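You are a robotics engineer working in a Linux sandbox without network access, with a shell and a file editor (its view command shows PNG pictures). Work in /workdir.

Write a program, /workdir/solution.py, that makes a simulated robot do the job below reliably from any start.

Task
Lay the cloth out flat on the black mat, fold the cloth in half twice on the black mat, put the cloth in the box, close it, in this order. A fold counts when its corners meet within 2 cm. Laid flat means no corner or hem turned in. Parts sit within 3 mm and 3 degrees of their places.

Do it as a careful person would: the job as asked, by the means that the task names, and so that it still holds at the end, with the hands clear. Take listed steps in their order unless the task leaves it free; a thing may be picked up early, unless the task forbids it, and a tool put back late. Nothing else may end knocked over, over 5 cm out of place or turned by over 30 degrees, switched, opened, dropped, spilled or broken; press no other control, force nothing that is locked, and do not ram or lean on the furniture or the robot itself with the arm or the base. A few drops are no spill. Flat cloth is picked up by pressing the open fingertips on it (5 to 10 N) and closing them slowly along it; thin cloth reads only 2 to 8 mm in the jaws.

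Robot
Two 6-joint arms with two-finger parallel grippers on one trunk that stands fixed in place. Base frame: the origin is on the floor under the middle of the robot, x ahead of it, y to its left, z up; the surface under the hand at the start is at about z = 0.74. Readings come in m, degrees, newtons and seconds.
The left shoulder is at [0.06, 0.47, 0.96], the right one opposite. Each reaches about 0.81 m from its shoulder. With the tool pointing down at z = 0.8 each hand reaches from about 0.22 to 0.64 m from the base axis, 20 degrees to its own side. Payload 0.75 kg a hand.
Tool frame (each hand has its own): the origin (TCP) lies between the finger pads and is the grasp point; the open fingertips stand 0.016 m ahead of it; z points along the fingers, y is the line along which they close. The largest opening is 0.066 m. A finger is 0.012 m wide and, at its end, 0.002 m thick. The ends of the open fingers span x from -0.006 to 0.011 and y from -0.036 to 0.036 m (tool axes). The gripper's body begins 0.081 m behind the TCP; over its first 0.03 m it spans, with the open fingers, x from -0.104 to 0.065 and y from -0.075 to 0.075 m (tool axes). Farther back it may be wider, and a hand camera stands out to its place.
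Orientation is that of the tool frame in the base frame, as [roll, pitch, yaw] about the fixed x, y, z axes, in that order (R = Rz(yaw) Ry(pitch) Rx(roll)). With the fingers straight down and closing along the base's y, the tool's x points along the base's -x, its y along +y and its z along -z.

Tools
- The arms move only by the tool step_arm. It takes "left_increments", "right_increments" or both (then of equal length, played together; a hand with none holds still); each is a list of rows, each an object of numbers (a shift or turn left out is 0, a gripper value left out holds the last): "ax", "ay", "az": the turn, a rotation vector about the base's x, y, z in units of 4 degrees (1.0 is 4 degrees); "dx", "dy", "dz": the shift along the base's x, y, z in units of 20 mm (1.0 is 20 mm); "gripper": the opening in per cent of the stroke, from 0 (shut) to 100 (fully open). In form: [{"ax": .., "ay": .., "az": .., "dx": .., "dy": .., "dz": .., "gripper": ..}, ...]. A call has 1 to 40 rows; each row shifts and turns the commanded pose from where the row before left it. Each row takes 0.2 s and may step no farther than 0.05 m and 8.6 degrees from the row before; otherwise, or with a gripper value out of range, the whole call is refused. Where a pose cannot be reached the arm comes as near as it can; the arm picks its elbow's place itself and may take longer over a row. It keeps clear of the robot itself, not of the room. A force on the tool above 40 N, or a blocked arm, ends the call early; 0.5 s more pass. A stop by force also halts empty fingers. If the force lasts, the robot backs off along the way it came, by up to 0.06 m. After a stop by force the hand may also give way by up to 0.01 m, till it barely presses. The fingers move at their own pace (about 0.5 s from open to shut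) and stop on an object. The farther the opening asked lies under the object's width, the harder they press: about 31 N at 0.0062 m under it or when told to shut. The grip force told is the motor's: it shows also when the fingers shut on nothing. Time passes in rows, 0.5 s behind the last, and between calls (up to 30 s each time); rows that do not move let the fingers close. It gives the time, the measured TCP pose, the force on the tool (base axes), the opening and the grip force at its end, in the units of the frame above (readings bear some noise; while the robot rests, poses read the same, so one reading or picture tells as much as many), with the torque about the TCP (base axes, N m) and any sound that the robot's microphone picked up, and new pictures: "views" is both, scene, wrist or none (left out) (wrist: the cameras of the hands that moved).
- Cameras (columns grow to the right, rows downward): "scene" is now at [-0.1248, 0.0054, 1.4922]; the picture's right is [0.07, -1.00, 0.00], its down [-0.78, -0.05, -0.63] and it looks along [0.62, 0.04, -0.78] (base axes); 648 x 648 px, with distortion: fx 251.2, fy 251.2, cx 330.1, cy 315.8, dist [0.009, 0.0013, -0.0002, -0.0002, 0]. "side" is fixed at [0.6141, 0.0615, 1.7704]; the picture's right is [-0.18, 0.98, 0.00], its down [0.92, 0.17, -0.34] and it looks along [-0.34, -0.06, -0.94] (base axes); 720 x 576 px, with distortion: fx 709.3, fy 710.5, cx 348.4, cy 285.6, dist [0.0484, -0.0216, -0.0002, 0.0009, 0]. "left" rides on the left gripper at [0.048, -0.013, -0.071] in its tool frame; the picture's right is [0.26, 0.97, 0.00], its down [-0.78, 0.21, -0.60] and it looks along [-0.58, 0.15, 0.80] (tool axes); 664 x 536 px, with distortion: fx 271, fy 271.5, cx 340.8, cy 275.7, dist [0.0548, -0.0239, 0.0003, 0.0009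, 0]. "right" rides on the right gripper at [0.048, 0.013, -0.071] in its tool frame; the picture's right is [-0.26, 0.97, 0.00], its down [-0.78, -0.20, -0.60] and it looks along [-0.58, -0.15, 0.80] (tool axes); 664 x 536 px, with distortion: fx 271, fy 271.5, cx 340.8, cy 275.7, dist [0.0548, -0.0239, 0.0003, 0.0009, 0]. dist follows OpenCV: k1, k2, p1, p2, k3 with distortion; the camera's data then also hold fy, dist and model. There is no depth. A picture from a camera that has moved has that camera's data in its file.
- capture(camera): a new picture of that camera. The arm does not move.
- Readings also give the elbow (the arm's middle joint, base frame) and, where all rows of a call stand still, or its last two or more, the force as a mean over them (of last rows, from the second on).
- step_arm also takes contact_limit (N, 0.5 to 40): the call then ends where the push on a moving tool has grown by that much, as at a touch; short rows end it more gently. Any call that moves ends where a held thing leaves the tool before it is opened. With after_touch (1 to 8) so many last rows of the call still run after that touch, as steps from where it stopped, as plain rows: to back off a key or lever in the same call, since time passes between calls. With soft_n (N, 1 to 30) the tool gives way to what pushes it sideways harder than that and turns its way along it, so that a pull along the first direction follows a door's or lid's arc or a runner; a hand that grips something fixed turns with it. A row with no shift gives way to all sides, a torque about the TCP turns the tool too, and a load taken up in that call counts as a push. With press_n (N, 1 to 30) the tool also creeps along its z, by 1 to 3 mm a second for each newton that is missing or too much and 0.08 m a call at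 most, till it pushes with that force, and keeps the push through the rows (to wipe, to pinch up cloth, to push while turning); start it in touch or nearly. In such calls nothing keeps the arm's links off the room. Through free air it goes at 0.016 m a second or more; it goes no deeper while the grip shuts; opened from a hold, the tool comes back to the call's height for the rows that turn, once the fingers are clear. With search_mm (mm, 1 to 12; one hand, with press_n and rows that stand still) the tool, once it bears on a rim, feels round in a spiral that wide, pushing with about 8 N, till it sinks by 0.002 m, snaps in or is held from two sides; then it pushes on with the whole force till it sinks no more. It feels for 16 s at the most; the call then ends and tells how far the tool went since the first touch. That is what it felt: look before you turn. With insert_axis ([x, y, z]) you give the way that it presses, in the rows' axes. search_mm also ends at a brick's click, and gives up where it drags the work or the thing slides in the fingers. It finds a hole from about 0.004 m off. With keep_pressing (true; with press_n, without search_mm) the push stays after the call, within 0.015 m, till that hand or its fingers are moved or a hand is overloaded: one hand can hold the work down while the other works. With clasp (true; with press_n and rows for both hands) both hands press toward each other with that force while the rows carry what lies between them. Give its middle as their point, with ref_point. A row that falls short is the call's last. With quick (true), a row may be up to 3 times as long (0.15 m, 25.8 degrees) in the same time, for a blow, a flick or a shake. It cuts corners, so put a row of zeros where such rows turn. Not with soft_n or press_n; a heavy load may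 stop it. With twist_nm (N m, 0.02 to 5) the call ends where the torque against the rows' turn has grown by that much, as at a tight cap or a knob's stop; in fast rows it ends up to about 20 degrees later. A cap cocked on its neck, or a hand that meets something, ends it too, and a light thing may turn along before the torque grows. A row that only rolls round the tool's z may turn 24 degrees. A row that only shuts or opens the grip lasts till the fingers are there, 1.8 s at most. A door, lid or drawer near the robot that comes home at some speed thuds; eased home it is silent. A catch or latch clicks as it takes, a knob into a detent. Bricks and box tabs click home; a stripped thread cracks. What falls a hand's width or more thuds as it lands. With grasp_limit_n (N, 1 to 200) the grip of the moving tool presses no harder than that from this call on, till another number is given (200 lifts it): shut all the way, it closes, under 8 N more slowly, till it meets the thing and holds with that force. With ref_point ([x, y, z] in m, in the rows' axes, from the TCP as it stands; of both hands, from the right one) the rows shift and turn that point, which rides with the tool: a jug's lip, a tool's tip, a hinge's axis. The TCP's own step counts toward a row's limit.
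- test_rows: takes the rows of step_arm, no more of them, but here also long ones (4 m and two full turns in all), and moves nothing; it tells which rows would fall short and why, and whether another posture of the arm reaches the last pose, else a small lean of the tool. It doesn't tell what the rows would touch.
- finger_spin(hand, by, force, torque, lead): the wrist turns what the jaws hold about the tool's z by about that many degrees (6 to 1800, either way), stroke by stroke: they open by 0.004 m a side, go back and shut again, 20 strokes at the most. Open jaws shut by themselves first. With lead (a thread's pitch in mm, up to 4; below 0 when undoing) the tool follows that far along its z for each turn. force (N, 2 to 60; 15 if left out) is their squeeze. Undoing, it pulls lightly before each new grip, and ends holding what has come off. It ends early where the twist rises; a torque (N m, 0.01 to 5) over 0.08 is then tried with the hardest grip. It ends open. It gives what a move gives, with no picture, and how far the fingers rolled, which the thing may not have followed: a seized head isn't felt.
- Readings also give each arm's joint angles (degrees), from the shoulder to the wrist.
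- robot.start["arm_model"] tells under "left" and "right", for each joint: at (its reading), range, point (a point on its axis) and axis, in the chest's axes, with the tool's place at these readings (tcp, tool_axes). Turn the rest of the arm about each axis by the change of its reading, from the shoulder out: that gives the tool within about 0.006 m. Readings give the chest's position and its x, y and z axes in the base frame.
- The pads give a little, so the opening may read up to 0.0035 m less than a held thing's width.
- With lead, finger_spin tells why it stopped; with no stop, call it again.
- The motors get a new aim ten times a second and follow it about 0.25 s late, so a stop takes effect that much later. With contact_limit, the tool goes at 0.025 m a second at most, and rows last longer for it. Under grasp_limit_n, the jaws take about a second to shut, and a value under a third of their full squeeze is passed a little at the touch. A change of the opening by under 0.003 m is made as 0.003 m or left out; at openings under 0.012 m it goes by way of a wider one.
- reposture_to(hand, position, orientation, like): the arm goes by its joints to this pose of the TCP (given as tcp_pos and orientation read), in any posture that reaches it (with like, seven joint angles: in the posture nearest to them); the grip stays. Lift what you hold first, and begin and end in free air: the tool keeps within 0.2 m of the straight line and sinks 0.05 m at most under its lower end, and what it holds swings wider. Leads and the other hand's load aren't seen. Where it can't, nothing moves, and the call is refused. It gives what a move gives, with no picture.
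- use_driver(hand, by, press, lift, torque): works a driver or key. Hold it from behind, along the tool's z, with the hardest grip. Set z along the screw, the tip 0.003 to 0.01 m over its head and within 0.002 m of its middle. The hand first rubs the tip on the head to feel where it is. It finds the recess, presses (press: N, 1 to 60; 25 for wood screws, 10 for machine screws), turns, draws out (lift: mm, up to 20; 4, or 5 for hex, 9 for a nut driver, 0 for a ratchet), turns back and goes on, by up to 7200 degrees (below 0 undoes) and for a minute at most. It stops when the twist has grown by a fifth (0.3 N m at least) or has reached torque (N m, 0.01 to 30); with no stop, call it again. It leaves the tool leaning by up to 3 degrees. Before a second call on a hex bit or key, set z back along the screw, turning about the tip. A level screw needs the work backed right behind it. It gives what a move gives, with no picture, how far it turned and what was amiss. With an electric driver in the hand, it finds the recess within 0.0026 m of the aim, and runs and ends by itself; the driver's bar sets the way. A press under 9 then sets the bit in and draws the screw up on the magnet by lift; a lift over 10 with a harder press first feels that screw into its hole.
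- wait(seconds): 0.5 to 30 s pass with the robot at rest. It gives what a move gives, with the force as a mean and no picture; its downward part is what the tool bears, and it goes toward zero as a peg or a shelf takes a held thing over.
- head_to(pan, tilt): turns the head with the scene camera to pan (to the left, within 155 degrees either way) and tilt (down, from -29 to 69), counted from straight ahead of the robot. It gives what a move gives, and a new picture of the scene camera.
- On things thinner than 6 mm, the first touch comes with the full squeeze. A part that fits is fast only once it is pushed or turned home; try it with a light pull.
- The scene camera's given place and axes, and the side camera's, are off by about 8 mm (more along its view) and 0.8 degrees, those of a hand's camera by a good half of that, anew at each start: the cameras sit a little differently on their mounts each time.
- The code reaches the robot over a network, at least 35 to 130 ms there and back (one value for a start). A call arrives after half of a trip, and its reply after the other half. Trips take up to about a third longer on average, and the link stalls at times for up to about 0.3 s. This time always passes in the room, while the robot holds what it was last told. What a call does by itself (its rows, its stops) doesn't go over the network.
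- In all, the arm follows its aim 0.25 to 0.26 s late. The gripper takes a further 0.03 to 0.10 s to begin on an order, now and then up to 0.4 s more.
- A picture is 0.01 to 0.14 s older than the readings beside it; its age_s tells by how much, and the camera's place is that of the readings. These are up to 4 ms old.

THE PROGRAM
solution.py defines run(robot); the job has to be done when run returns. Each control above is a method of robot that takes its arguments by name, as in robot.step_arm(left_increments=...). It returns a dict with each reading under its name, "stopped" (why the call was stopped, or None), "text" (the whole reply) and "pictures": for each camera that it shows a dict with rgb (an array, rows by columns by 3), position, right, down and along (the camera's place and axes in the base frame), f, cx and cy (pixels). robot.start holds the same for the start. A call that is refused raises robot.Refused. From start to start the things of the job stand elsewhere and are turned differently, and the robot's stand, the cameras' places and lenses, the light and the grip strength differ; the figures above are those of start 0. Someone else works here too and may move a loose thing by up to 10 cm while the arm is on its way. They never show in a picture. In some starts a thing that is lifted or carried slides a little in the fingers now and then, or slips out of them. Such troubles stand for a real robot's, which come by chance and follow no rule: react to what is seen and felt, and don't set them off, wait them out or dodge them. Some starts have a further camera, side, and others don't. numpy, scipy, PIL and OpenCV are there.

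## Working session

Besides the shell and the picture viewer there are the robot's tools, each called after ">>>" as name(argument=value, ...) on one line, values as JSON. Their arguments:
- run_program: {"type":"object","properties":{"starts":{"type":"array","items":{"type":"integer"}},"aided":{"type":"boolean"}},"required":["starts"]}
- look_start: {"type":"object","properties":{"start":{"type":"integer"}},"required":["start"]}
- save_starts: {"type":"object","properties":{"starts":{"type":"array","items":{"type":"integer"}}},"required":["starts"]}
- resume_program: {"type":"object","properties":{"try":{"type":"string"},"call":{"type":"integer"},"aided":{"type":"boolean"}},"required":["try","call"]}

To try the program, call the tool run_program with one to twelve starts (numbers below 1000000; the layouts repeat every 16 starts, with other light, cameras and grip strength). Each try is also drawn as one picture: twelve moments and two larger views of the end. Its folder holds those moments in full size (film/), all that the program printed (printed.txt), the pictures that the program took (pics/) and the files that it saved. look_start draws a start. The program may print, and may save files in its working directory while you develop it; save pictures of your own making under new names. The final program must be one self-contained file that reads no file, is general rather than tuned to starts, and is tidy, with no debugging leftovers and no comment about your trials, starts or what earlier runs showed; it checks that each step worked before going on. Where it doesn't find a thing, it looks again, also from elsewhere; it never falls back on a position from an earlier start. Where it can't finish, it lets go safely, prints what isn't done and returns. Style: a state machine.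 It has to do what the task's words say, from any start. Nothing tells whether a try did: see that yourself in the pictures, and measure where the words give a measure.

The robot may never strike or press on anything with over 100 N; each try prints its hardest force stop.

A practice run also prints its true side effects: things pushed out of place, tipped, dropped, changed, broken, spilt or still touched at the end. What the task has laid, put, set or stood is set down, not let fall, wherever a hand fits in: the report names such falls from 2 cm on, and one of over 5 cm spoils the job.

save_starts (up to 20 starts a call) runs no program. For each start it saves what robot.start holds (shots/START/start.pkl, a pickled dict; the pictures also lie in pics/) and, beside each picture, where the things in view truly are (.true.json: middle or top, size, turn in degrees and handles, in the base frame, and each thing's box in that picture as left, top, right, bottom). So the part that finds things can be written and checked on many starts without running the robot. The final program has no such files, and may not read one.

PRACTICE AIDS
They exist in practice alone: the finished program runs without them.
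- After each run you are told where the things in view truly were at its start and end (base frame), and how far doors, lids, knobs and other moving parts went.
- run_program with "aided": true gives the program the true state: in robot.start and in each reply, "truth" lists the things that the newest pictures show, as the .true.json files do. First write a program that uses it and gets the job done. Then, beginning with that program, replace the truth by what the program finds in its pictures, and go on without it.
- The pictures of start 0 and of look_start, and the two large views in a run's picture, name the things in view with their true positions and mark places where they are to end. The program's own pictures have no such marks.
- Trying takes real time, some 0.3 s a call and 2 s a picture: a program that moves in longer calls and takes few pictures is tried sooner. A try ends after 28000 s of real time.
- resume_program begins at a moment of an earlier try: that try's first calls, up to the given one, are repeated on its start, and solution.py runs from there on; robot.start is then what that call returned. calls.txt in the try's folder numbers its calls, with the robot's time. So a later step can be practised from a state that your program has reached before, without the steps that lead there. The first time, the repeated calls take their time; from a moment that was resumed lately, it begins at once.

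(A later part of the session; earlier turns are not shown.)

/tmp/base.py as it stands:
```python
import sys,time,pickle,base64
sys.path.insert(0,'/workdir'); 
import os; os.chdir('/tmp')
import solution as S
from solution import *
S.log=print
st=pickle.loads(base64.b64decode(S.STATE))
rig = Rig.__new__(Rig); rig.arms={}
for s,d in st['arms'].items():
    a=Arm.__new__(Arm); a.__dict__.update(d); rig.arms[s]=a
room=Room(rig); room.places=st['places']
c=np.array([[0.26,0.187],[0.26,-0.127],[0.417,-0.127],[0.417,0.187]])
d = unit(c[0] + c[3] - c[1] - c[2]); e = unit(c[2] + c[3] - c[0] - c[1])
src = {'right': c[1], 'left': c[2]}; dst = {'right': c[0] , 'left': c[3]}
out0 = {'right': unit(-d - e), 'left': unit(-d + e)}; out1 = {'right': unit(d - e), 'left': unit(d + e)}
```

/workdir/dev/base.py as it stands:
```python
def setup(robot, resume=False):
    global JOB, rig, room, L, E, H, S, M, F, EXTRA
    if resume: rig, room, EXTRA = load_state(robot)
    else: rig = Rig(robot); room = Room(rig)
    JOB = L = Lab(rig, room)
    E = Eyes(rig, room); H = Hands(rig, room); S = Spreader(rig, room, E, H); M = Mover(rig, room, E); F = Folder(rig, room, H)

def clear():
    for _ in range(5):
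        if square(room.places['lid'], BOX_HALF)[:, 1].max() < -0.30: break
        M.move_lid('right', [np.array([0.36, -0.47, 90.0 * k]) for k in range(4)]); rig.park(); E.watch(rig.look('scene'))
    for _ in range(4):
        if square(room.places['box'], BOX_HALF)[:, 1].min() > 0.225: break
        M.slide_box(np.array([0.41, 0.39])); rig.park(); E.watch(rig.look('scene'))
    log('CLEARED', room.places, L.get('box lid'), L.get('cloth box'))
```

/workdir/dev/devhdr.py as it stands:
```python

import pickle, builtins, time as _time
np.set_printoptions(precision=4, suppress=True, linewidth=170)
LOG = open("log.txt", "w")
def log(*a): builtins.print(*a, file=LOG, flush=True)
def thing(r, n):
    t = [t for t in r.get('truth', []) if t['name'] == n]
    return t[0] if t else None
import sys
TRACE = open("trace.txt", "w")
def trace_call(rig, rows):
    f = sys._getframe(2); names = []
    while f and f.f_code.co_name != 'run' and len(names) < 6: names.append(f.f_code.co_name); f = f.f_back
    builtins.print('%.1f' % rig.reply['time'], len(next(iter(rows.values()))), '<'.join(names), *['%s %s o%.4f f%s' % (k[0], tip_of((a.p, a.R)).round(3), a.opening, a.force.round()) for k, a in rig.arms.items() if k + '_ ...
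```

```bash
cd /workdir; wc -l src/*.py dev/base.py dev/common.py dev/devhdr.py dev/e37.py dev/fold.py; cat src/a_head.py src/b_arm.py
```

```text
   93 src/a_head.py
  346 src/b_arm.py
  207 src/c_rigid.py
  147 src/d_room.py
  248 src/e_sight.py
  147 src/f_hands.py
  117 src/g_box.py
  133 src/g_spread.py
  110 src/h_fold.py
   15 dev/base.py
   91 dev/common.py
   14 dev/devhdr.py
   53 dev/e37.py
  129 dev/fold.py
 1850 total
"""Spread a crumpled cloth, fold it twice, put it in its box and close the box."""
import math

import cv2
import numpy as np
from scipy import ndimage
from scipy.optimize import least_squares
from scipy.spatial import ConvexHull
from scipy.spatial.transform import Rotation

SIDES = ("left", "right")
SIGN = {"left": 1.0, "right": -1.0}
OTHER = {"left": "right", "right": "left"}
NEAREST_HAND = {"box": "left", "lid": "right"}
UP = np.array([0.0, 0.0, 1.0])

TABLE = 0.740                 # height of the mat
TIP = 0.016                   # fingertips ahead of the TCP
STROKE = 0.066                # largest opening of the jaws
BOX_HALF, BOX_HEIGHT = 0.108, 0.060
LID_PLATE = (0.010, 0.014)    # lower and upper face of the lid's plate over its foot
LID_HEIGHT = 0.039            # top of its handle
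CLOTH = 0.315                 # side of the cloth


class Trouble(Exception):
    """A step cannot be carried out."""


# ---------------------------------------------------------------- geometry

def rot_x(deg):
    c, s = math.cos(math.radians(deg)), math.sin(math.radians(deg))
    return np.array([[1, 0, 0], [0, c, -s], [0, s, c]])


def rot_y(deg):
    c, s = math.cos(math.radians(deg)), math.sin(math.radians(deg))
    return np.array([[c, 0, s], [0, 1, 0], [-s, 0, c]])


def rot_z(deg):
    c, s = math.cos(math.radians(deg)), math.sin(math.radians(deg))
    return np.array([[c, -s, 0], [s, c, 0], [0, 0, 1]])


def turn(vector):
    """Matrix of a rotation vector in degrees."""
    return cv2.Rodrigues(np.radians(np.asarray(vector, float)))[0]


def turn_vector(matrix):
    return Rotation.from_matrix(matrix).as_rotvec(degrees=True)


def norm(v):
    return float(np.linalg.norm(v))


def unit(v):
    return np.asarray(v, float) / max(norm(v), 1e-9)


def heading(v):
    return math.degrees(math.atan2(v[1], v[0]))


def direction(deg):
    return np.array([math.cos(math.radians(deg)), math.sin(math.radians(deg))])


def across(v):
    return np.array([-v[1], v[0]])


def wrap(deg, period=360.0):
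    return (deg + period / 2) % period - period / 2


def at_height(xy, z):
    return np.array([xy[0], xy[1], z], float)


def hand_axes(closing, lean=0.0):
    """Fingers down, closing along the heading `closing`, leaned about that line."""
    return rot_z(closing - 90.0) @ rot_y(180.0 - lean)


def square(place, half):
    """The four corners of a square at place = (x, y, yaw)."""
    u = direction(place[2]) * half
    return np.array([place[:2] + a * u + b * across(u) for a, b in ((1, 1), (-1, 1), (-1, -1), (1, -1))])


# ---------------------------------------------------------------- arms

class Arm:
    """Kinematics of one arm, with its calibration and the state of its soft joints.

    Joints (degrees): waist, shoulder, elbow, forearm roll, wrist pitch, wrist roll.
    """
    LOW = np.array([-110.0, -60.0, 20.0, -80.0, 10.0, -165.0])
    HIGH = np.array([110.0, 77.5, 150.0, 80.0, 118.0, 165.0])
    BAND = np.array([0.12, 0.92, 0.42, 0.10, 0.15, 0.12])       # half the dead band of friction
    GIVE = np.array([0.8, 0.25, 0.23, 3.0, 0.9, 3.0])           # degrees per N m
    BALLS = np.array([(0.0, y, -0.085, 0.033) for y in (-0.05, -0.025, 0.0, 0.025, 0.05)]
                     + [(x, 0.0, -0.118, 0.033) for x in (-0.08, -0.05)] + [(0.045, 0.0, -0.076, 0.024)]
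                     + [(0.0, 0.0, z, 0.036) for z in (-0.13, -0.165, -0.2)]
                     + [(0.0, y, z, r) for y in (-0.024, 0.024) for z, r in ((-0.045, 0.030), (-0.005, 0.021))])

    def __init__(self, side, start):
        model = start["arm_model"][side]
        points = np.array(model["point"])
        self.side = side
        self.shoulder = points[1] + np.array(start["chest position"])
        self.upper = norm(points[3] - points[1])
        self.fore = norm(points[5] - points[3])
        self.hand = norm(model["tcp"] - points[5])
        self.offsets = np.zeros(6)          # true minus read joint angles
        self.shift = np.zeros(3)            # true minus given place of the arm's foot
        self.slack = np.zeros(6)            # where each joint stands in its dead band, -1 to 1
        self.push = 0.0                     # downward force of the last row
        self.read(start)
        self.rebase()
        picture = start["pictures"][side]
        p, R = self.forward(self.q)
        self.lens = picture
        self.given_mount = (R.T @ (np.array(picture["position"]) - p), R.T @ camera_axes(picture))
        self.mount = self.given_mount

    def correct(self, errors):
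        """Takes joint offsets (degrees), the camera's shift and turn (mm, degrees) and the foot's shift (mm)."""
        position, axes = self.given_mount
        self.offsets = errors[:6]
        self.mount = (position + axes @ errors[6:9] / 1000, axes @ turn(errors[9:12]))
        self.shift = errors[12:15] / 1000

    def frames(self, q):
        a = rot_z(q[0]) @ rot_y(q[1])
        b = a @ rot_y(q[2])
        c = b @ rot_z(q[3])
        R = c @ rot_y(q[4]) @ rot_z(q[5])
        elbow = self.shoulder + a[:, 2] * self.upper
        wrist = elbow + b[:, 2] * self.fore
        axes = np.array([UP, a[:, 1], a[:, 1], b[:, 2], c[:, 1], R[:, 2]])
        points = np.array([self.shoulder, self.shoulder, elbow, wrist, wrist, wrist])
        return wrist + R[:, 2] * self.hand, R, axes, points

    def forward(self, q):
        return self.frames(q)[:2]

    def inverse(self, p, R):
        w = p - R[:, 2] * self.hand - self.shoulder
        cos = (w @ w - self.upper ** 2 - self.fore ** 2) / (2 * self.upper * self.fore)
        elbow = math.acos(min(1.0, max(-1.0, cos)))
        shoulder = math.atan2(math.hypot(w[0], w[1]), w[2]) - math.atan2(
            self.fore * math.sin(elbow), self.upper + self.fore * math.cos(elbow))
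        waist, shoulder, elbow = heading(w), math.degrees(shoulder), math.degrees(elbow)
        W = (rot_z(waist) @ rot_y(shoulder + elbow)).T @ R
        wrist = (math.atan2(W[1, 2], W[0, 2]), math.acos(min(1.0, max(-1.0, W[2, 2]))),
                 math.atan2(W[2, 1], -W[2, 0]))
        return np.r_[waist, shoulder, elbow, np.degrees(wrist)]

    def joints_for(self, p, R):
        """The joint readings at which the tool truly has this pose."""
        return self.inverse(p - self.shift, R) - self.offsets

    def pose_at(self, q):
        """The true pose of the tool at these joint readings."""
        p, R = self.forward(q + self.offsets)
        return p + self.shift, R

    def margin(self, p, R):
        """Degrees left to the nearest joint limit; below zero where the pose is out of reach."""
        q = self.joints_for(p, R)
        return float(min((q - self.LOW).min(), (self.HIGH - q).min()))

    def strain(self, p, R):
        """By how many degrees, or for the reach millimetres, this pose comes too near to each limit."""
        q = self.joints_for(p, R)
        w = p - self.shift - R[:, 2] * self.hand - self.shoulder
        wrist = np.array([w[2], norm(w[:2])])
        elbow = self.upper * direction(min(self.HIGH[1] + self.offsets[1] - 4.0, heading(wrist) - 14.0))
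        return [*np.delete(self.LOW + 3.0 - q, 2), *np.delete(q - self.HIGH + 3.0, 1), 1000 * (norm(wrist - elbow) - self.fore)]

    @staticmethod
    def sag(q):
        a, b, c = np.sin(np.radians([q[1], q[1] + q[2], q[1] + q[2] + q[4]]))
        return np.array([0.0, 0.85 * a + 0.95 * b, 0.28 * b, 0.0, 0.2 * c, 0.0])

    def read(self, reply):
        R = Rotation.from_euler("xyz", reply[self.side + "_orientation"], degrees=True).as_matrix()
        self.q = self.inverse(np.array(reply[self.side + "_tcp_pos"]), R)
        self.p, self.R = self.pose_at(self.q)
        self.opening = reply[self.side + "_opening"]
        self.force = np.array(reply.get(self.side + "_mean force", reply[self.side + "_wrist_force"]))

    def aim_for(self, q, push):
        """The motors' aim that brings the joints to q and presses down there."""
        p, _, axes, points = self.frames(q)
        bend = self.GIVE * np.einsum("ij,ij->i", np.cross(points - p, UP * push), axes)
        return q - self.sag(q) + self.BAND * self.slack + bend

    def rebase(self, push=0.0):
        """The motors' aim follows from where the arm has come to rest."""
        self.goal = self.q.copy()
        self.aim = self.aim_for(self.q, push)

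    def rows(self, path):
        """Rows for step_arm along (joints, opening, push) steps, made good for sag and friction."""
        rows = []
        p0, R0 = self.forward(self.aim)
        for q, opening, self.push in path:
            moving = np.abs(q - self.goal) > 0.04
            self.slack = np.where(moving, np.sign(q - self.goal), self.slack)
            self.goal = np.where(moving, q, self.goal)
            self.aim = self.aim_for(q, self.push)
            p1, R1 = self.forward(self.aim)
            shift, twist = (p1 - p0) / 0.02, turn_vector(R1 @ R0.T) / 4.0
            shift *= min(1.0, 2.45 / max(norm(shift), 1e-9))
            twist *= min(1.0, 2.1 / max(norm(twist), 1e-9))
            p0, R0 = p0 + shift * 0.02, turn(twist * 4.0) @ R0
            row = dict(zip(("dx", "dy", "dz", "ax", "ay", "az"), map(float, np.r_[shift, twist].round(6))))
            if opening is not None:
                row["gripper"] = float(np.clip(100.0 * opening / STROKE, 0.0, 100.0))
            rows.append(row)
        self.aim = self.inverse(p0, R0)
        return rows

    def balls(self, pose):
        """Balls (x, y, z, radius) that hold the hand and the forearm."""
        joints = self.frames(self.inverse(*pose))[3]
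        forearm = np.c_[np.linspace(joints[2], joints[3], 7), np.full(7, 0.042)]
        return np.vstack([np.c_[pose[0] + self.BALLS[:, :3] @ pose[1].T, self.BALLS[:, 3]], forearm])

    def camera_pose(self, q):
        p, R = self.pose_at(q)
        return p + R @ self.mount[0], R @ self.mount[1]


# ---------------------------------------------------------------- cameras

def camera_axes(picture):
    u, _, v = np.linalg.svd(np.array([picture["right"], picture["down"], picture["along"]], float).T)
    return u @ v


class View:
    """A picture with the pose of its camera."""

    def __init__(self, name, picture, q=None, opening=None):
        self.name, self.q, self.opening = name, q, opening
        self.rgb = np.asarray(picture["rgb"])
        self.given_pose = np.array(picture["position"], float), camera_axes(picture)
        self.C, self.R = self.given_pose
        self.f = picture["f"]
        self.K = np.array([[self.f, 0, picture["cx"]], [0, picture.get("fy", self.f), picture["cy"]], [0, 0, 1.0]])
        self.dist = np.array(picture.get("dist", np.zeros(5)), float)
        self.free = np.ones(self.rgb.shape[:2], bool)       # pixels that no finger covers

    def project(self, points):
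        c = (np.asarray(points, float).reshape(-1, 3) - self.C) @ self.R
        x = c[:, :2] / np.maximum(c[:, 2:], 1e-3)
        r2 = np.minimum((x * x).sum(1, keepdims=True), 2.6)
        k1, k2, p1, p2, k3 = self.dist
        xy = x[:, :1] * x[:, 1:]
        tangential = np.hstack([2 * p1 * xy + p2 * (r2 + 2 * x[:, :1] ** 2), 2 * p2 * xy + p1 * (r2 + 2 * x[:, 1:] ** 2)])
        x = x * (1 + r2 * (k1 + r2 * (k2 + r2 * k3))) + np.where(r2 < 2.6, tangential, 0.0)
        return x * [self.K[0, 0], self.K[1, 1]] + self.K[:2, 2]

    def normalised(self, pixels):
        return cv2.undistortPoints(np.asarray(pixels, float).reshape(-1, 1, 2), self.K, self.dist).reshape(-1, 2)

    def rays(self, pixels):
        x = self.normalised(pixels)
        return np.c_[x, np.ones(len(x))] @ self.R.T

    def on_plane(self, pixels, z):
        d = self.rays(pixels)
        return self.C + d * (z - self.C[2]) / np.minimum(d[:, 2:], -1e-3)

    def region(self, points):
        """Mask of the convex hull of these points in space."""
        mask = np.zeros(self.rgb.shape[:2], np.uint8)
        hull = cv2.convexHull(np.clip(self.project(points), -4000, 4000).astype(np.int32))
        return cv2.fillConvexPoly(mask, hull, 1) > 0


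def finger_points(opening, side):
    """Points in the tool frame whose hull holds one finger (side is 1 or -1)."""
    levels = ((0.017, -0.005, 0.008, 0.004), (-0.032, -0.015, 0.018, 0.037), (-0.06, -0.025, 0.014, 0.038))
    return np.array([[x, side * (opening / 2 + y), z] for z, x0, x1, wide in levels
                     for x in (x0, x1) for y in (-0.003, wide)])


# ---------------------------------------------------------------- the robot

class Rig:
    """Moves the arms in true base coordinates and takes calibrated pictures."""

    def __init__(self, robot):
        self.robot = robot
        self.arms = {side: Arm(side, robot.start) for side in SIDES}
        self.scene_error = np.zeros(6)
        self.reply = robot.start
        self.stopped = ""

    def take(self, reply):
        self.reply = reply
        for arm in self.arms.values():
            arm.read(reply)

    def spaces(self, lefts, rights):
        """Distance between the two arms for every pair of these poses."""
        a = np.array([self.arms["left"].balls(pose) for pose in lefts])[:, None, :, None]
        b = np.array([self.arms["right"].balls(pose) for pose in rights])[None, :, None, :]
        return (np.linalg.norm(a[..., :3] - b[..., :3], axis=-1) - a[..., 3] - b[..., 3]).min((2, 3))

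    def space_along(self, paths):
        """The least distance between the arms on these paths."""
        length = len(next(iter(paths.values())))
        poses = [[arm.pose_at(paths[side][k][0] if side in paths else arm.q) for k in range(length)] for side, arm in self.arms.items()]
        return min(self.spaces([left], [right])[0, 0] for left, right in zip(*poses))

    def play(self, paths, contact=False, **options):
        """Runs equally long paths of (joints, opening, push); False if the robot stopped early."""
        if self.space_along(paths) < min(0.0, self.space_along({"left": [(self.arms["left"].q,)]}) - 0.002):
            raise Trouble("the arms would meet")
        for first in range(0, len(next(iter(paths.values()))), 40):
            rows = {side + "_increments": self.arms[side].rows(path[first:first + 40]) for side, path in paths.items()}
            self.take(self.robot.step_arm(**rows, **options))
            short = [str(text) for key, text in self.reply.items() if "out of reach" in key]
            self.stopped = self.reply["stopped"] or " ".join(short)
            trace_call(self, rows)  #dev
            if self.stopped:
                log('   STOP t=%.0f' % self.reply['time'], self.stopped[:150])  #dev
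                break
        for side in paths:
            if self.stopped or not contact:
                self.arms[side].rebase(self.arms[side].push if self.slipped() else 0.0)
        if short and not contact:
            raise Trouble("an arm fell short of its way")
        return not self.stopped

    def slipped(self):
        """Whether the last move was stopped only because something moved in the jaws."""
        return "left the tool" in self.stopped

    def follow(self, routes, opening=None, step=0.025, twist=6.0, rest=1, **options):
        """Straight lines through the poses (p, R) of each hand's route, the hands in step."""
        starts = {side: self.arms[side].pose_at(self.arms[side].goal) for side in routes}
        paths = {side: [] for side in routes}
        for leg in range(len(next(iter(routes.values())))):
            moves = {side: (route[leg][0] - starts[side][0], turn_vector(route[leg][1] @ starts[side][1].T))
                     for side, route in routes.items()}
            count = max(1, math.ceil(max(max(norm(d) / step, norm(w) / twist) for d, w in moves.values())))
            for side, (d, w) in moves.items():
                p, R = starts[side]
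                paths[side] += [(self.arms[side].joints_for(p + d * t, turn(w * t) @ R), opening, 0.0)
                                for t in np.arange(1, count + 1) / count]
                starts[side] = routes[side][leg]
        return self.play({side: path + path[-1:] * rest for side, path in paths.items()}, **options)

    def go(self, poses, **options):
        return self.follow({side: [pose] for side, pose in poses.items()}, **options)

    def settle(self, poses, within=0.0012, tries=3, **options):
        """Goes to these poses and corrects what is left."""
        for _ in range(tries):
            if not self.go(poses, **options):
                return False
            if all(norm(self.arms[side].p - p) < within for side, (p, _) in poses.items()):
                break
        return True

    def swing_paths(self, poses, opening, rest):
        goals = {side: self.arms[side].joints_for(*pose) for side, pose in poses.items()}
        count = 1
        for side, q in goals.items():
            arm = self.arms[side]
            way = [arm.forward(arm.goal + (q - arm.goal) * t) for t in np.linspace(0, 1, 9)]
            for (p0, R0), (p1, R1) in zip(way, way[1:]):
                count = max(count, math.ceil(8 * max(norm(p1 - p0) / 0.04, norm(turn_vector(R1 @ R0.T)) / 7.8)))
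        steps = np.r_[np.arange(1, count + 1) / count, np.ones(rest)]
        return {side: [(self.arms[side].goal + (q - self.arms[side].goal) * t, opening, 0.0) for t in steps] for side, q in goals.items()}

    def swing(self, poses, opening=None, rest=1):
        """Moves through free air by the joints; two arms that would come close go one after the other."""
        turns = [poses] + [{side: pose} for side, pose in poses.items() if len(poses) > 1]
        paths = [self.swing_paths(part, opening, rest) for part in turns]
        spaces = [min(0.02, self.space_along(path)) for path in paths]
        first = int(np.argmax(spaces))
        self.play(paths[first])
        others = {side: pose for side, pose in poses.items() if side not in turns[first]}
        if others:
            self.play(self.swing_paths(others, opening, rest))

    def parked(self, side):
        arm = self.arms[side]
        return arm.shoulder + [0.25, -0.05 * SIGN[side], 0.06], hand_axes(90.0 - 11.0 * SIGN[side])

    def park(self, sides=SIDES, opening=None):
        """Takes these hands out of the way and out of the head's view."""
        away = {side: self.parked(side) for side in sides if norm(self.arms[side].p - self.parked(side)[0]) > 0.03}
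        if away:
            self.swing(away, opening)

    def look(self, name):
        picture = self.robot.capture(camera=name)["pictures"][name]
        arm = self.arms.get(name)
        return self.place_view(View(name, picture, arm.q.copy(), arm.opening) if arm else View(name, picture))

    def pose_of(self, view):
        if view.name in self.arms:
            return self.arms[view.name].camera_pose(view.q)
        return view.given_pose[0] + self.scene_error[:3] / 1000, turn(self.scene_error[3:]) @ view.given_pose[1]

    def place_view(self, view):
        """Gives the view its calibrated pose and masks the fingers in it."""
        view.C, view.R = self.pose_of(view)
        if view.name in self.arms:
            arm = self.arms[view.name]
            p, R = arm.pose_at(view.q)
            covered = np.zeros_like(view.free)
            for finger in (1, -1):
                covered |= view.region(p + finger_points(view.opening, finger) @ R.T)
            view.free = ~ndimage.binary_dilation(np.maximum.accumulate(covered, axis=0), iterations=5)
        return view

    def viewpoint(self, side, target, distance, lean, roll, row=115):
        """Tool pose from which the hand's camera sees the target above the fingers."""
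        arm = self.arms[side]
        ray = arm.mount[1] @ unit([0.0, (row - arm.lens["cy"]) / arm.lens["f"], 1.0])
        p = np.asarray(target, float)
        for _ in range(4):
            R = rot_z(heading(p - arm.shoulder)) @ rot_y(180.0 - lean) @ rot_z(roll)
            p = target - R @ (ray * distance + arm.mount[0])
        return p, R
```

```bash
cd /workdir; cat src/d_room.py src/f_hands.py
```

```text
# ---------------------------------------------------------------- room for the hands

def hand_outline():
    """Points on the gripper's rail, motor, camera and wrist, in the tool frame."""
    parts = (((-0.030, 0.028), np.linspace(-0.076, 0.076, 9), (-0.066, -0.105)),
             (np.linspace(-0.108, -0.03, 5), (-0.026, 0.026), (-0.092, -0.14)),
             ((0.035, 0.064), (-0.026, 0.0, 0.026), (-0.060,)),
             ((-0.035, 0.035), (-0.035, 0.035), (-0.16, -0.22)))
    return np.array([(x, y, z) for xs, ys, zs in parts for x in xs for y in ys for z in zs])


class Room:
    """What stands round the cloth, and hand poses that keep clear of it."""
    HAND = hand_outline()
    FIXTURES = (((-0.33, 0.0, 0.0), (0.5, 2.0), 0.835),      # the robot's own stand
                ((1.32, 0.0, 0.0), (0.5, 2.0), 2.0),         # the wall behind the table
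                ((0.5, 1.10, 0.0), (2.0, 0.5), 2.0),         # the wall at its left
                ((0.85, 0.55, 0.0), (0.21, 0.22), 0.89))     # what is stored in their corner

    def __init__(self, rig):
        self.rig = rig
        self.places = {}

    def obstacles(self, without=()):
        solids = list(self.FIXTURES)
        if "box" in self.places and "box" not in without:
            solids.append((self.places["box"], (BOX_HALF, BOX_HALF), TABLE + BOX_HEIGHT))
        if "lid" in self.places and "lid" not in without:
            solids.append((self.places["lid"], (BOX_HALF, BOX_HALF), TABLE + LID_PLATE[1]))
            solids.append((self.places["lid"], (0.03, 0.009), TABLE + LID_HEIGHT))
        return solids

    def gaps(self, points, without=()):
        """Distance of each point from the nearest obstacle; below zero inside it."""
        gaps = []
        for place, half, top in self.obstacles(without):
            u = direction(place[2])
            d = points[:, :2] - np.asarray(place[:2])
            out = np.c_[np.abs(d @ u) - half[0], np.abs(d @ across(u)) - half[1], points[:, 2] - top]
            gaps.append(np.linalg.norm(np.maximum(out, 0), axis=1) + np.minimum(out.max(1), 0))
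        return np.min(gaps, axis=0)

    def floor_gaps(self, points, without=()):
        """The same for points (x, y) on the mat."""
        points = np.asarray(points, float).reshape(-1, 2)
        return self.gaps(np.c_[points, np.full(len(points), TABLE - 1.0)], without)

    def clearance(self, p, R, opening=0.0, without=()):
        body = p + self.HAND @ R.T
        fingers = p + np.vstack([finger_points(opening, 1), finger_points(opening, -1)]) @ R.T
        return min(self.gaps(np.vstack([body, fingers]), without).min(), body[:, 2].min() - TABLE)

    def grips(self, side, point, closing, opening, leeway=0, height=TABLE, without=()):
        """Ways to set both fingertips down round this point, the easiest first.

        They close along the heading `closing`, give or take `leeway` degrees.
        """
        arm, found = self.rig.arms[side], []
        ahead = self.natural(side, point, None)
        for off in range(-leeway, leeway + 1, 15):
            for flip in (0.0, 180.0):
                line = ahead + wrap(closing + off + flip - ahead)
                for lean in range(-42, 43, 6):
                    tip = at_height(point, height + 0.007 * abs(math.sin(math.radians(lean))))
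                    pose = with_tip(tip, hand_axes(line, lean))
                    if min(arm.margin(*raised(pose, rise)) for rise in (0.0, 0.06)) > 2.5 and self.clearance(*pose, opening, without) > 0.006:
                        found.append(Grip(side, pose, line, opening, abs(lean) + 0.6 * abs(off) + abs(line - ahead) / 15))
        return sorted(found, key=lambda grip: grip.cost)

    def together(self, lefts, rights, gap):
        """The easiest two of these grips that leave room for each other, or None."""
        if not (lefts and rights):
            return None
        lefts, rights = lefts[:40], rights[:40]
        spaces = self.rig.spaces([grip.pose for grip in lefts], [grip.pose for grip in rights])
        costs = np.where(spaces > gap, np.hypot.outer([grip.cost for grip in lefts], [grip.cost for grip in rights]), np.inf)
        a, b = np.unravel_index(costs.argmin(), costs.shape)
        return [lefts[a], rights[b]] if np.isfinite(costs[a, b]) else None

    def strain(self, poses, without=()):
        """By how many degrees and millimetres these poses come too near to each limit."""
        arms, broken = self.rig.arms, []
        for side, pose in poses.items():
            broken += arms[side].strain(*pose) + [1000 * (0.009 - self.clearance(*pose, without=without))]
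        left, right = ([poses.get(side, (arms[side].p, arms[side].R))] for side in SIDES)
        return np.maximum(broken + [1000 * (0.014 - self.rig.spaces(left, right)[0, 0])], 0.0)

    def bend(self, wanted, last, without=()):
        """Poses with the fingertips where they are wanted, turned no more than reach and room demand."""
        def poses(x):
            return {side: with_tip(tip_of(wanted[side]), turn(w) @ last[side][1]) for side, w in zip(wanted, x.reshape(-1, 3))}

        def errors(x):
            trial = poses(x)
            turns = [turn_vector(trial[side][1] @ wanted[side][1].T) for side in wanted]
            return np.r_[np.ravel(turns), 0.7 * x, 20.0 * self.strain(trial, without)]

        x = np.ravel([turn_vector(wanted[side][1] @ last[side][1].T) for side in wanted])
        if np.abs(x).max() > 15.0 or self.strain(wanted, without).any():
            x = least_squares(errors, np.zeros(len(x)), x_scale=10.0, ftol=1e-3, max_nfev=25).x
        if self.strain(poses(x), without).max() > 3.0:
            raise Trouble("the hands have no room or reach")
        return poses(x)

    def natural(self, side, point, closing):
        """Of the two headings along a closing line, the one that turns the wrist less."""
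        ahead = heading(np.asarray(point)[:2] - self.rig.arms[side].shoulder[:2]) + 90.0
        return ahead if closing is None else ahead + wrap(closing - ahead, 180.0)


def lean_of(pose):
    return math.degrees(math.acos(min(1.0, -pose[1][2, 2])))


def raised(pose, height):
    return pose[0] + UP * height, pose[1]


def moved(pose, shift):
    return pose[0] + at_height(shift, 0.0), pose[1]


def tip_of(pose):
    return pose[0] + pose[1] @ [0.002, 0.0, TIP]


def with_tip(tip, R):
    return tip - R @ [0.002, 0.0, TIP], R


def leaned(R, towards, degrees):
    """Tool axes turned so that the fingers point more to the given side."""
    return turn(at_height(-across(towards) * degrees, 0.0)) @ R


def tilted(pose, towards, rise, opening):
    """The pose with the finger on the given side higher than the other by `rise`."""
    sine = min(0.2, rise / (opening + 0.002))
    return with_tip(tip_of(pose) + UP * sine * (opening + 0.002) / 2, leaned(pose[1], towards, math.degrees(math.asin(sine))))


class Grip:
    """Where and how one hand sets its open fingers down."""

    def __init__(self, side, pose, closing, opening, cost):
        self.side, self.pose, self.closing, self.opening, self.cost = side, pose, closing, opening, cost


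# ---------------------------------------------------------------- handling cloth

class Hands:
    """Pinches, carries, stretches and lays cloth."""
    PRESS = 9.0               # newtons on the mat during a pinch
    HELD = 0.0009             # least opening with cloth in the jaws

    def __init__(self, rig, room):
        self.rig, self.room, self.arms = rig, room, rig.arms

    def pose(self, side):
        return self.arms[side].p.copy(), self.arms[side].R.copy()

    def tip(self, side):
        return tip_of(self.pose(side))

    def holds(self, side):
        return self.HELD < self.arms[side].opening < 0.02

    def span(self):
        return norm(self.tip("left") - self.tip("right"))

    def touch_down(self, poses, force=PRESS, settle=True):
        """Sets the fingertips on what lies under them and presses."""
        if settle:
            self.rig.settle({side: raised(pose, 0.014) for side, pose in poses.items()}, within=0.0015, tries=2)
            self.rig.go({side: raised(pose, 0.002) for side, pose in poses.items()}, step=0.005, contact=True)
        for _ in range(5):
            heights = {side: self.arms[side].p[2] for side in poses}
            for side, (p, R) in poses.items():
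                self.arms[side].goal = self.arms[side].q.copy()
            self.rig.play({side: [(self.arms[side].goal, None, force)] * 2 for side in poses}, contact=True)
            if max(heights[side] - self.arms[side].p[2] for side in poses) < 0.0012:
                break

    def rub(self, paths, force=PRESS):
        """Follows paths of (pose, opening) pressed on the mat; what the hands lag is added to their aim."""
        extra = {side: UP * (self.arms[side].p[2] - path[0][0][0][2]) for side, path in paths.items()}
        length = len(next(iter(paths.values())))
        for first in range(1, length + 4, 4):
            parts = {side: path[first:first + 4] or path[-1:] * 2 for side, path in paths.items()}
            rows = {side: [(self.arms[side].joints_for(p + extra[side], R), opening, force) for (p, R), opening in part]
                    for side, part in parts.items()}
            for _ in range(4):
                if self.rig.play(rows, contact=True):
                    break
                rows = {side: part[-1:] * 2 for side, part in rows.items()}
            for side, part in parts.items():
                lag = extra[side][:2] + (part[-1][0][0] - self.arms[side].p)[:2]
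                extra[side][:2] = lag * min(1.0, 0.02 / max(norm(lag), 1e-9))

    def approach(self, grips):
        """Brings the open fingers over their places; hands close together come in from outside."""
        poses = {grip.side: grip.pose for grip in grips}
        outward = {side: np.zeros(2) for side in poses}
        if len(grips) == 2 and norm(grips[0].pose[0] - grips[1].pose[0]) < 0.27:
            outward = {side: unit(pose[0] - self.arms[side].shoulder)[:2] * -0.05 for side, pose in poses.items()}
        high = self.room.bend({side: raised(moved(pose, outward[side]), 0.12) for side, pose in poses.items()}, poses)
        self.rig.swing(high, max(grip.opening for grip in grips), rest=0)
        self.rig.go({side: raised(pose, 0.05) for side, pose in poses.items()})

    def gather(self, grips, lift):
        """From over their places, shuts the fingers on the cloth and lifts it."""
        self.touch_down({grip.side: grip.pose for grip in grips})
        self.rub({grip.side: [(grip.pose, opening) for opening in np.linspace(grip.opening, 0.0, 9)] for grip in grips})
        self.keep_going({grip.side: [raised(grip.pose, lift)] for grip in grips}, step=0.01)
        log('  PINCH', {g.side: (self.arms[g.side].opening, round(lean_of(g.pose))) for g in grips})  #dev

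    def pinch(self, grips, lift=0.014, tries=1):
        """Takes the cloth with these grips; a hand that misses tries again. True if every hand holds."""
        for attempt in range(tries):
            if attempt:
                self.rig.go({grip.side: raised(grip.pose, 0.02) for grip in grips}, opening=max(grip.opening for grip in grips), rest=3)
            self.gather(grips, lift)
            grips = [grip for grip in grips if not self.holds(grip.side)]
            if not grips:
                return True
        return False

    def drag(self, poses, shifts, force, openings=(None, None)):
        """Draws the pressed fingertips along."""
        count = max(4, math.ceil(max(map(norm, shifts.values())) / 0.006))
        self.rub({side: [(moved(poses[side], shift * t), openings[0] and openings[0] + (openings[1] - openings[0]) * t)
                         for t in np.linspace(0, 1, count + 1)] for side, shift in shifts.items()}, force)

    def skim(self, routes, step=0.006):
        """Follows routes close over the mat in short goes, so that no error of height builds up."""
        for k in range(1, len(next(iter(routes.values())))):
            count = math.ceil(max(norm(route[k][0] - route[k - 1][0]) for route in routes.values()) / (3 * step))
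            for t in np.arange(1, count + 1) / count:
                self.rig.go({side: (route[k - 1][0] + (route[k][0] - route[k - 1][0]) * t, route[k][1]) for side, route in routes.items()},
                            step=step, rest=0)

    def keep_going(self, routes, **options):
        """Follows the routes, and takes them up again where a stop was only cloth shifting."""
        for _ in range(5):
            if self.rig.follow(routes, **options) or not self.rig.slipped():
                break
            offs = np.sum([[norm(p - self.arms[side].p) + 0.003 * norm(turn_vector(R @ self.arms[side].R.T)) for p, R in route]
                           for side, route in routes.items()], axis=0)
            routes = {side: route[min(int(offs.argmin()) + 1, len(route) - 1):] for side, route in routes.items()}

    def plan(self, ways, step=0.022, without=(), start=None):
        """Poses along ways = {side: [(fingertips, heading of the closing line)]}, as upright as may be."""
        last = start or {side: self.arms[side].pose_at(self.arms[side].goal) for side in ways}
        before, routes = dict(last), {side: [] for side in ways}
        for leg in zip(*ways.values()):
            after = {side: with_tip(np.asarray(tip, float), hand_axes(closing)) for side, (tip, closing) in zip(ways, leg)}
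            moves = {side: (tip_of(after[side]) - tip_of(before[side]), turn_vector(after[side][1] @ before[side][1].T)) for side in ways}
            count = math.ceil(max(max(norm(d) / step, norm(w) / 6.0, 1.0) for d, w in moves.values()))
            for t in np.arange(1, count + 1) / count:
                last = self.room.bend({side: with_tip(tip_of(before[side]) + d * t, turn(w * t) @ before[side][1])
                                       for side, (d, w) in moves.items()}, last, without)
                for side in ways:
                    routes[side].append(last[side])
            before = after
        return routes

    def carry(self, ways, step=0.022, without=(), **options):
        self.keep_going(self.plan(ways, step, without), step=0.04, twist=7.5, **options)

    def closing(self, side):
        return heading(self.arms[side].R[:, 1])

    def stretch(self, limit):
        """Moves the hands apart until the cloth holds them back; returns their distance."""
        poses = {side: self.arms[side].pose_at(self.arms[side].goal) for side in SIDES}
        along = unit(poses["left"][0] - poses["right"][0])
        lags, pulled = [], 0.0
        while self.span() < limit and pulled < 0.3 and all(map(self.holds, SIDES)):
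            pulled += 0.016
            self.rig.go({side: (p + along * SIGN[side] * pulled / 2, R) for side, (p, R) in poses.items()}, contact=True)
            lags.append(pulled - self.span())
            if self.rig.stopped or lags[-1] - min(lags) > 0.008:
                break
        return self.span()

    def let_go(self, sides, opening=0.04):
        self.rig.play({side: [(self.arms[side].goal, opening * t, 0.0) for t in (0.3, 0.6, 1, 1)] for side in sides})
        self.lift_off(sides)

    def lift_off(self, sides):
        poses = {side: self.pose(side) for side in sides}
        high = self.room.bend({side: raised(pose, 0.10) for side, pose in poses.items()}, poses)
        self.keep_going({side: [raised(pose, 0.03), high[side]] for side, pose in poses.items()}, step=0.02, rest=0)
```

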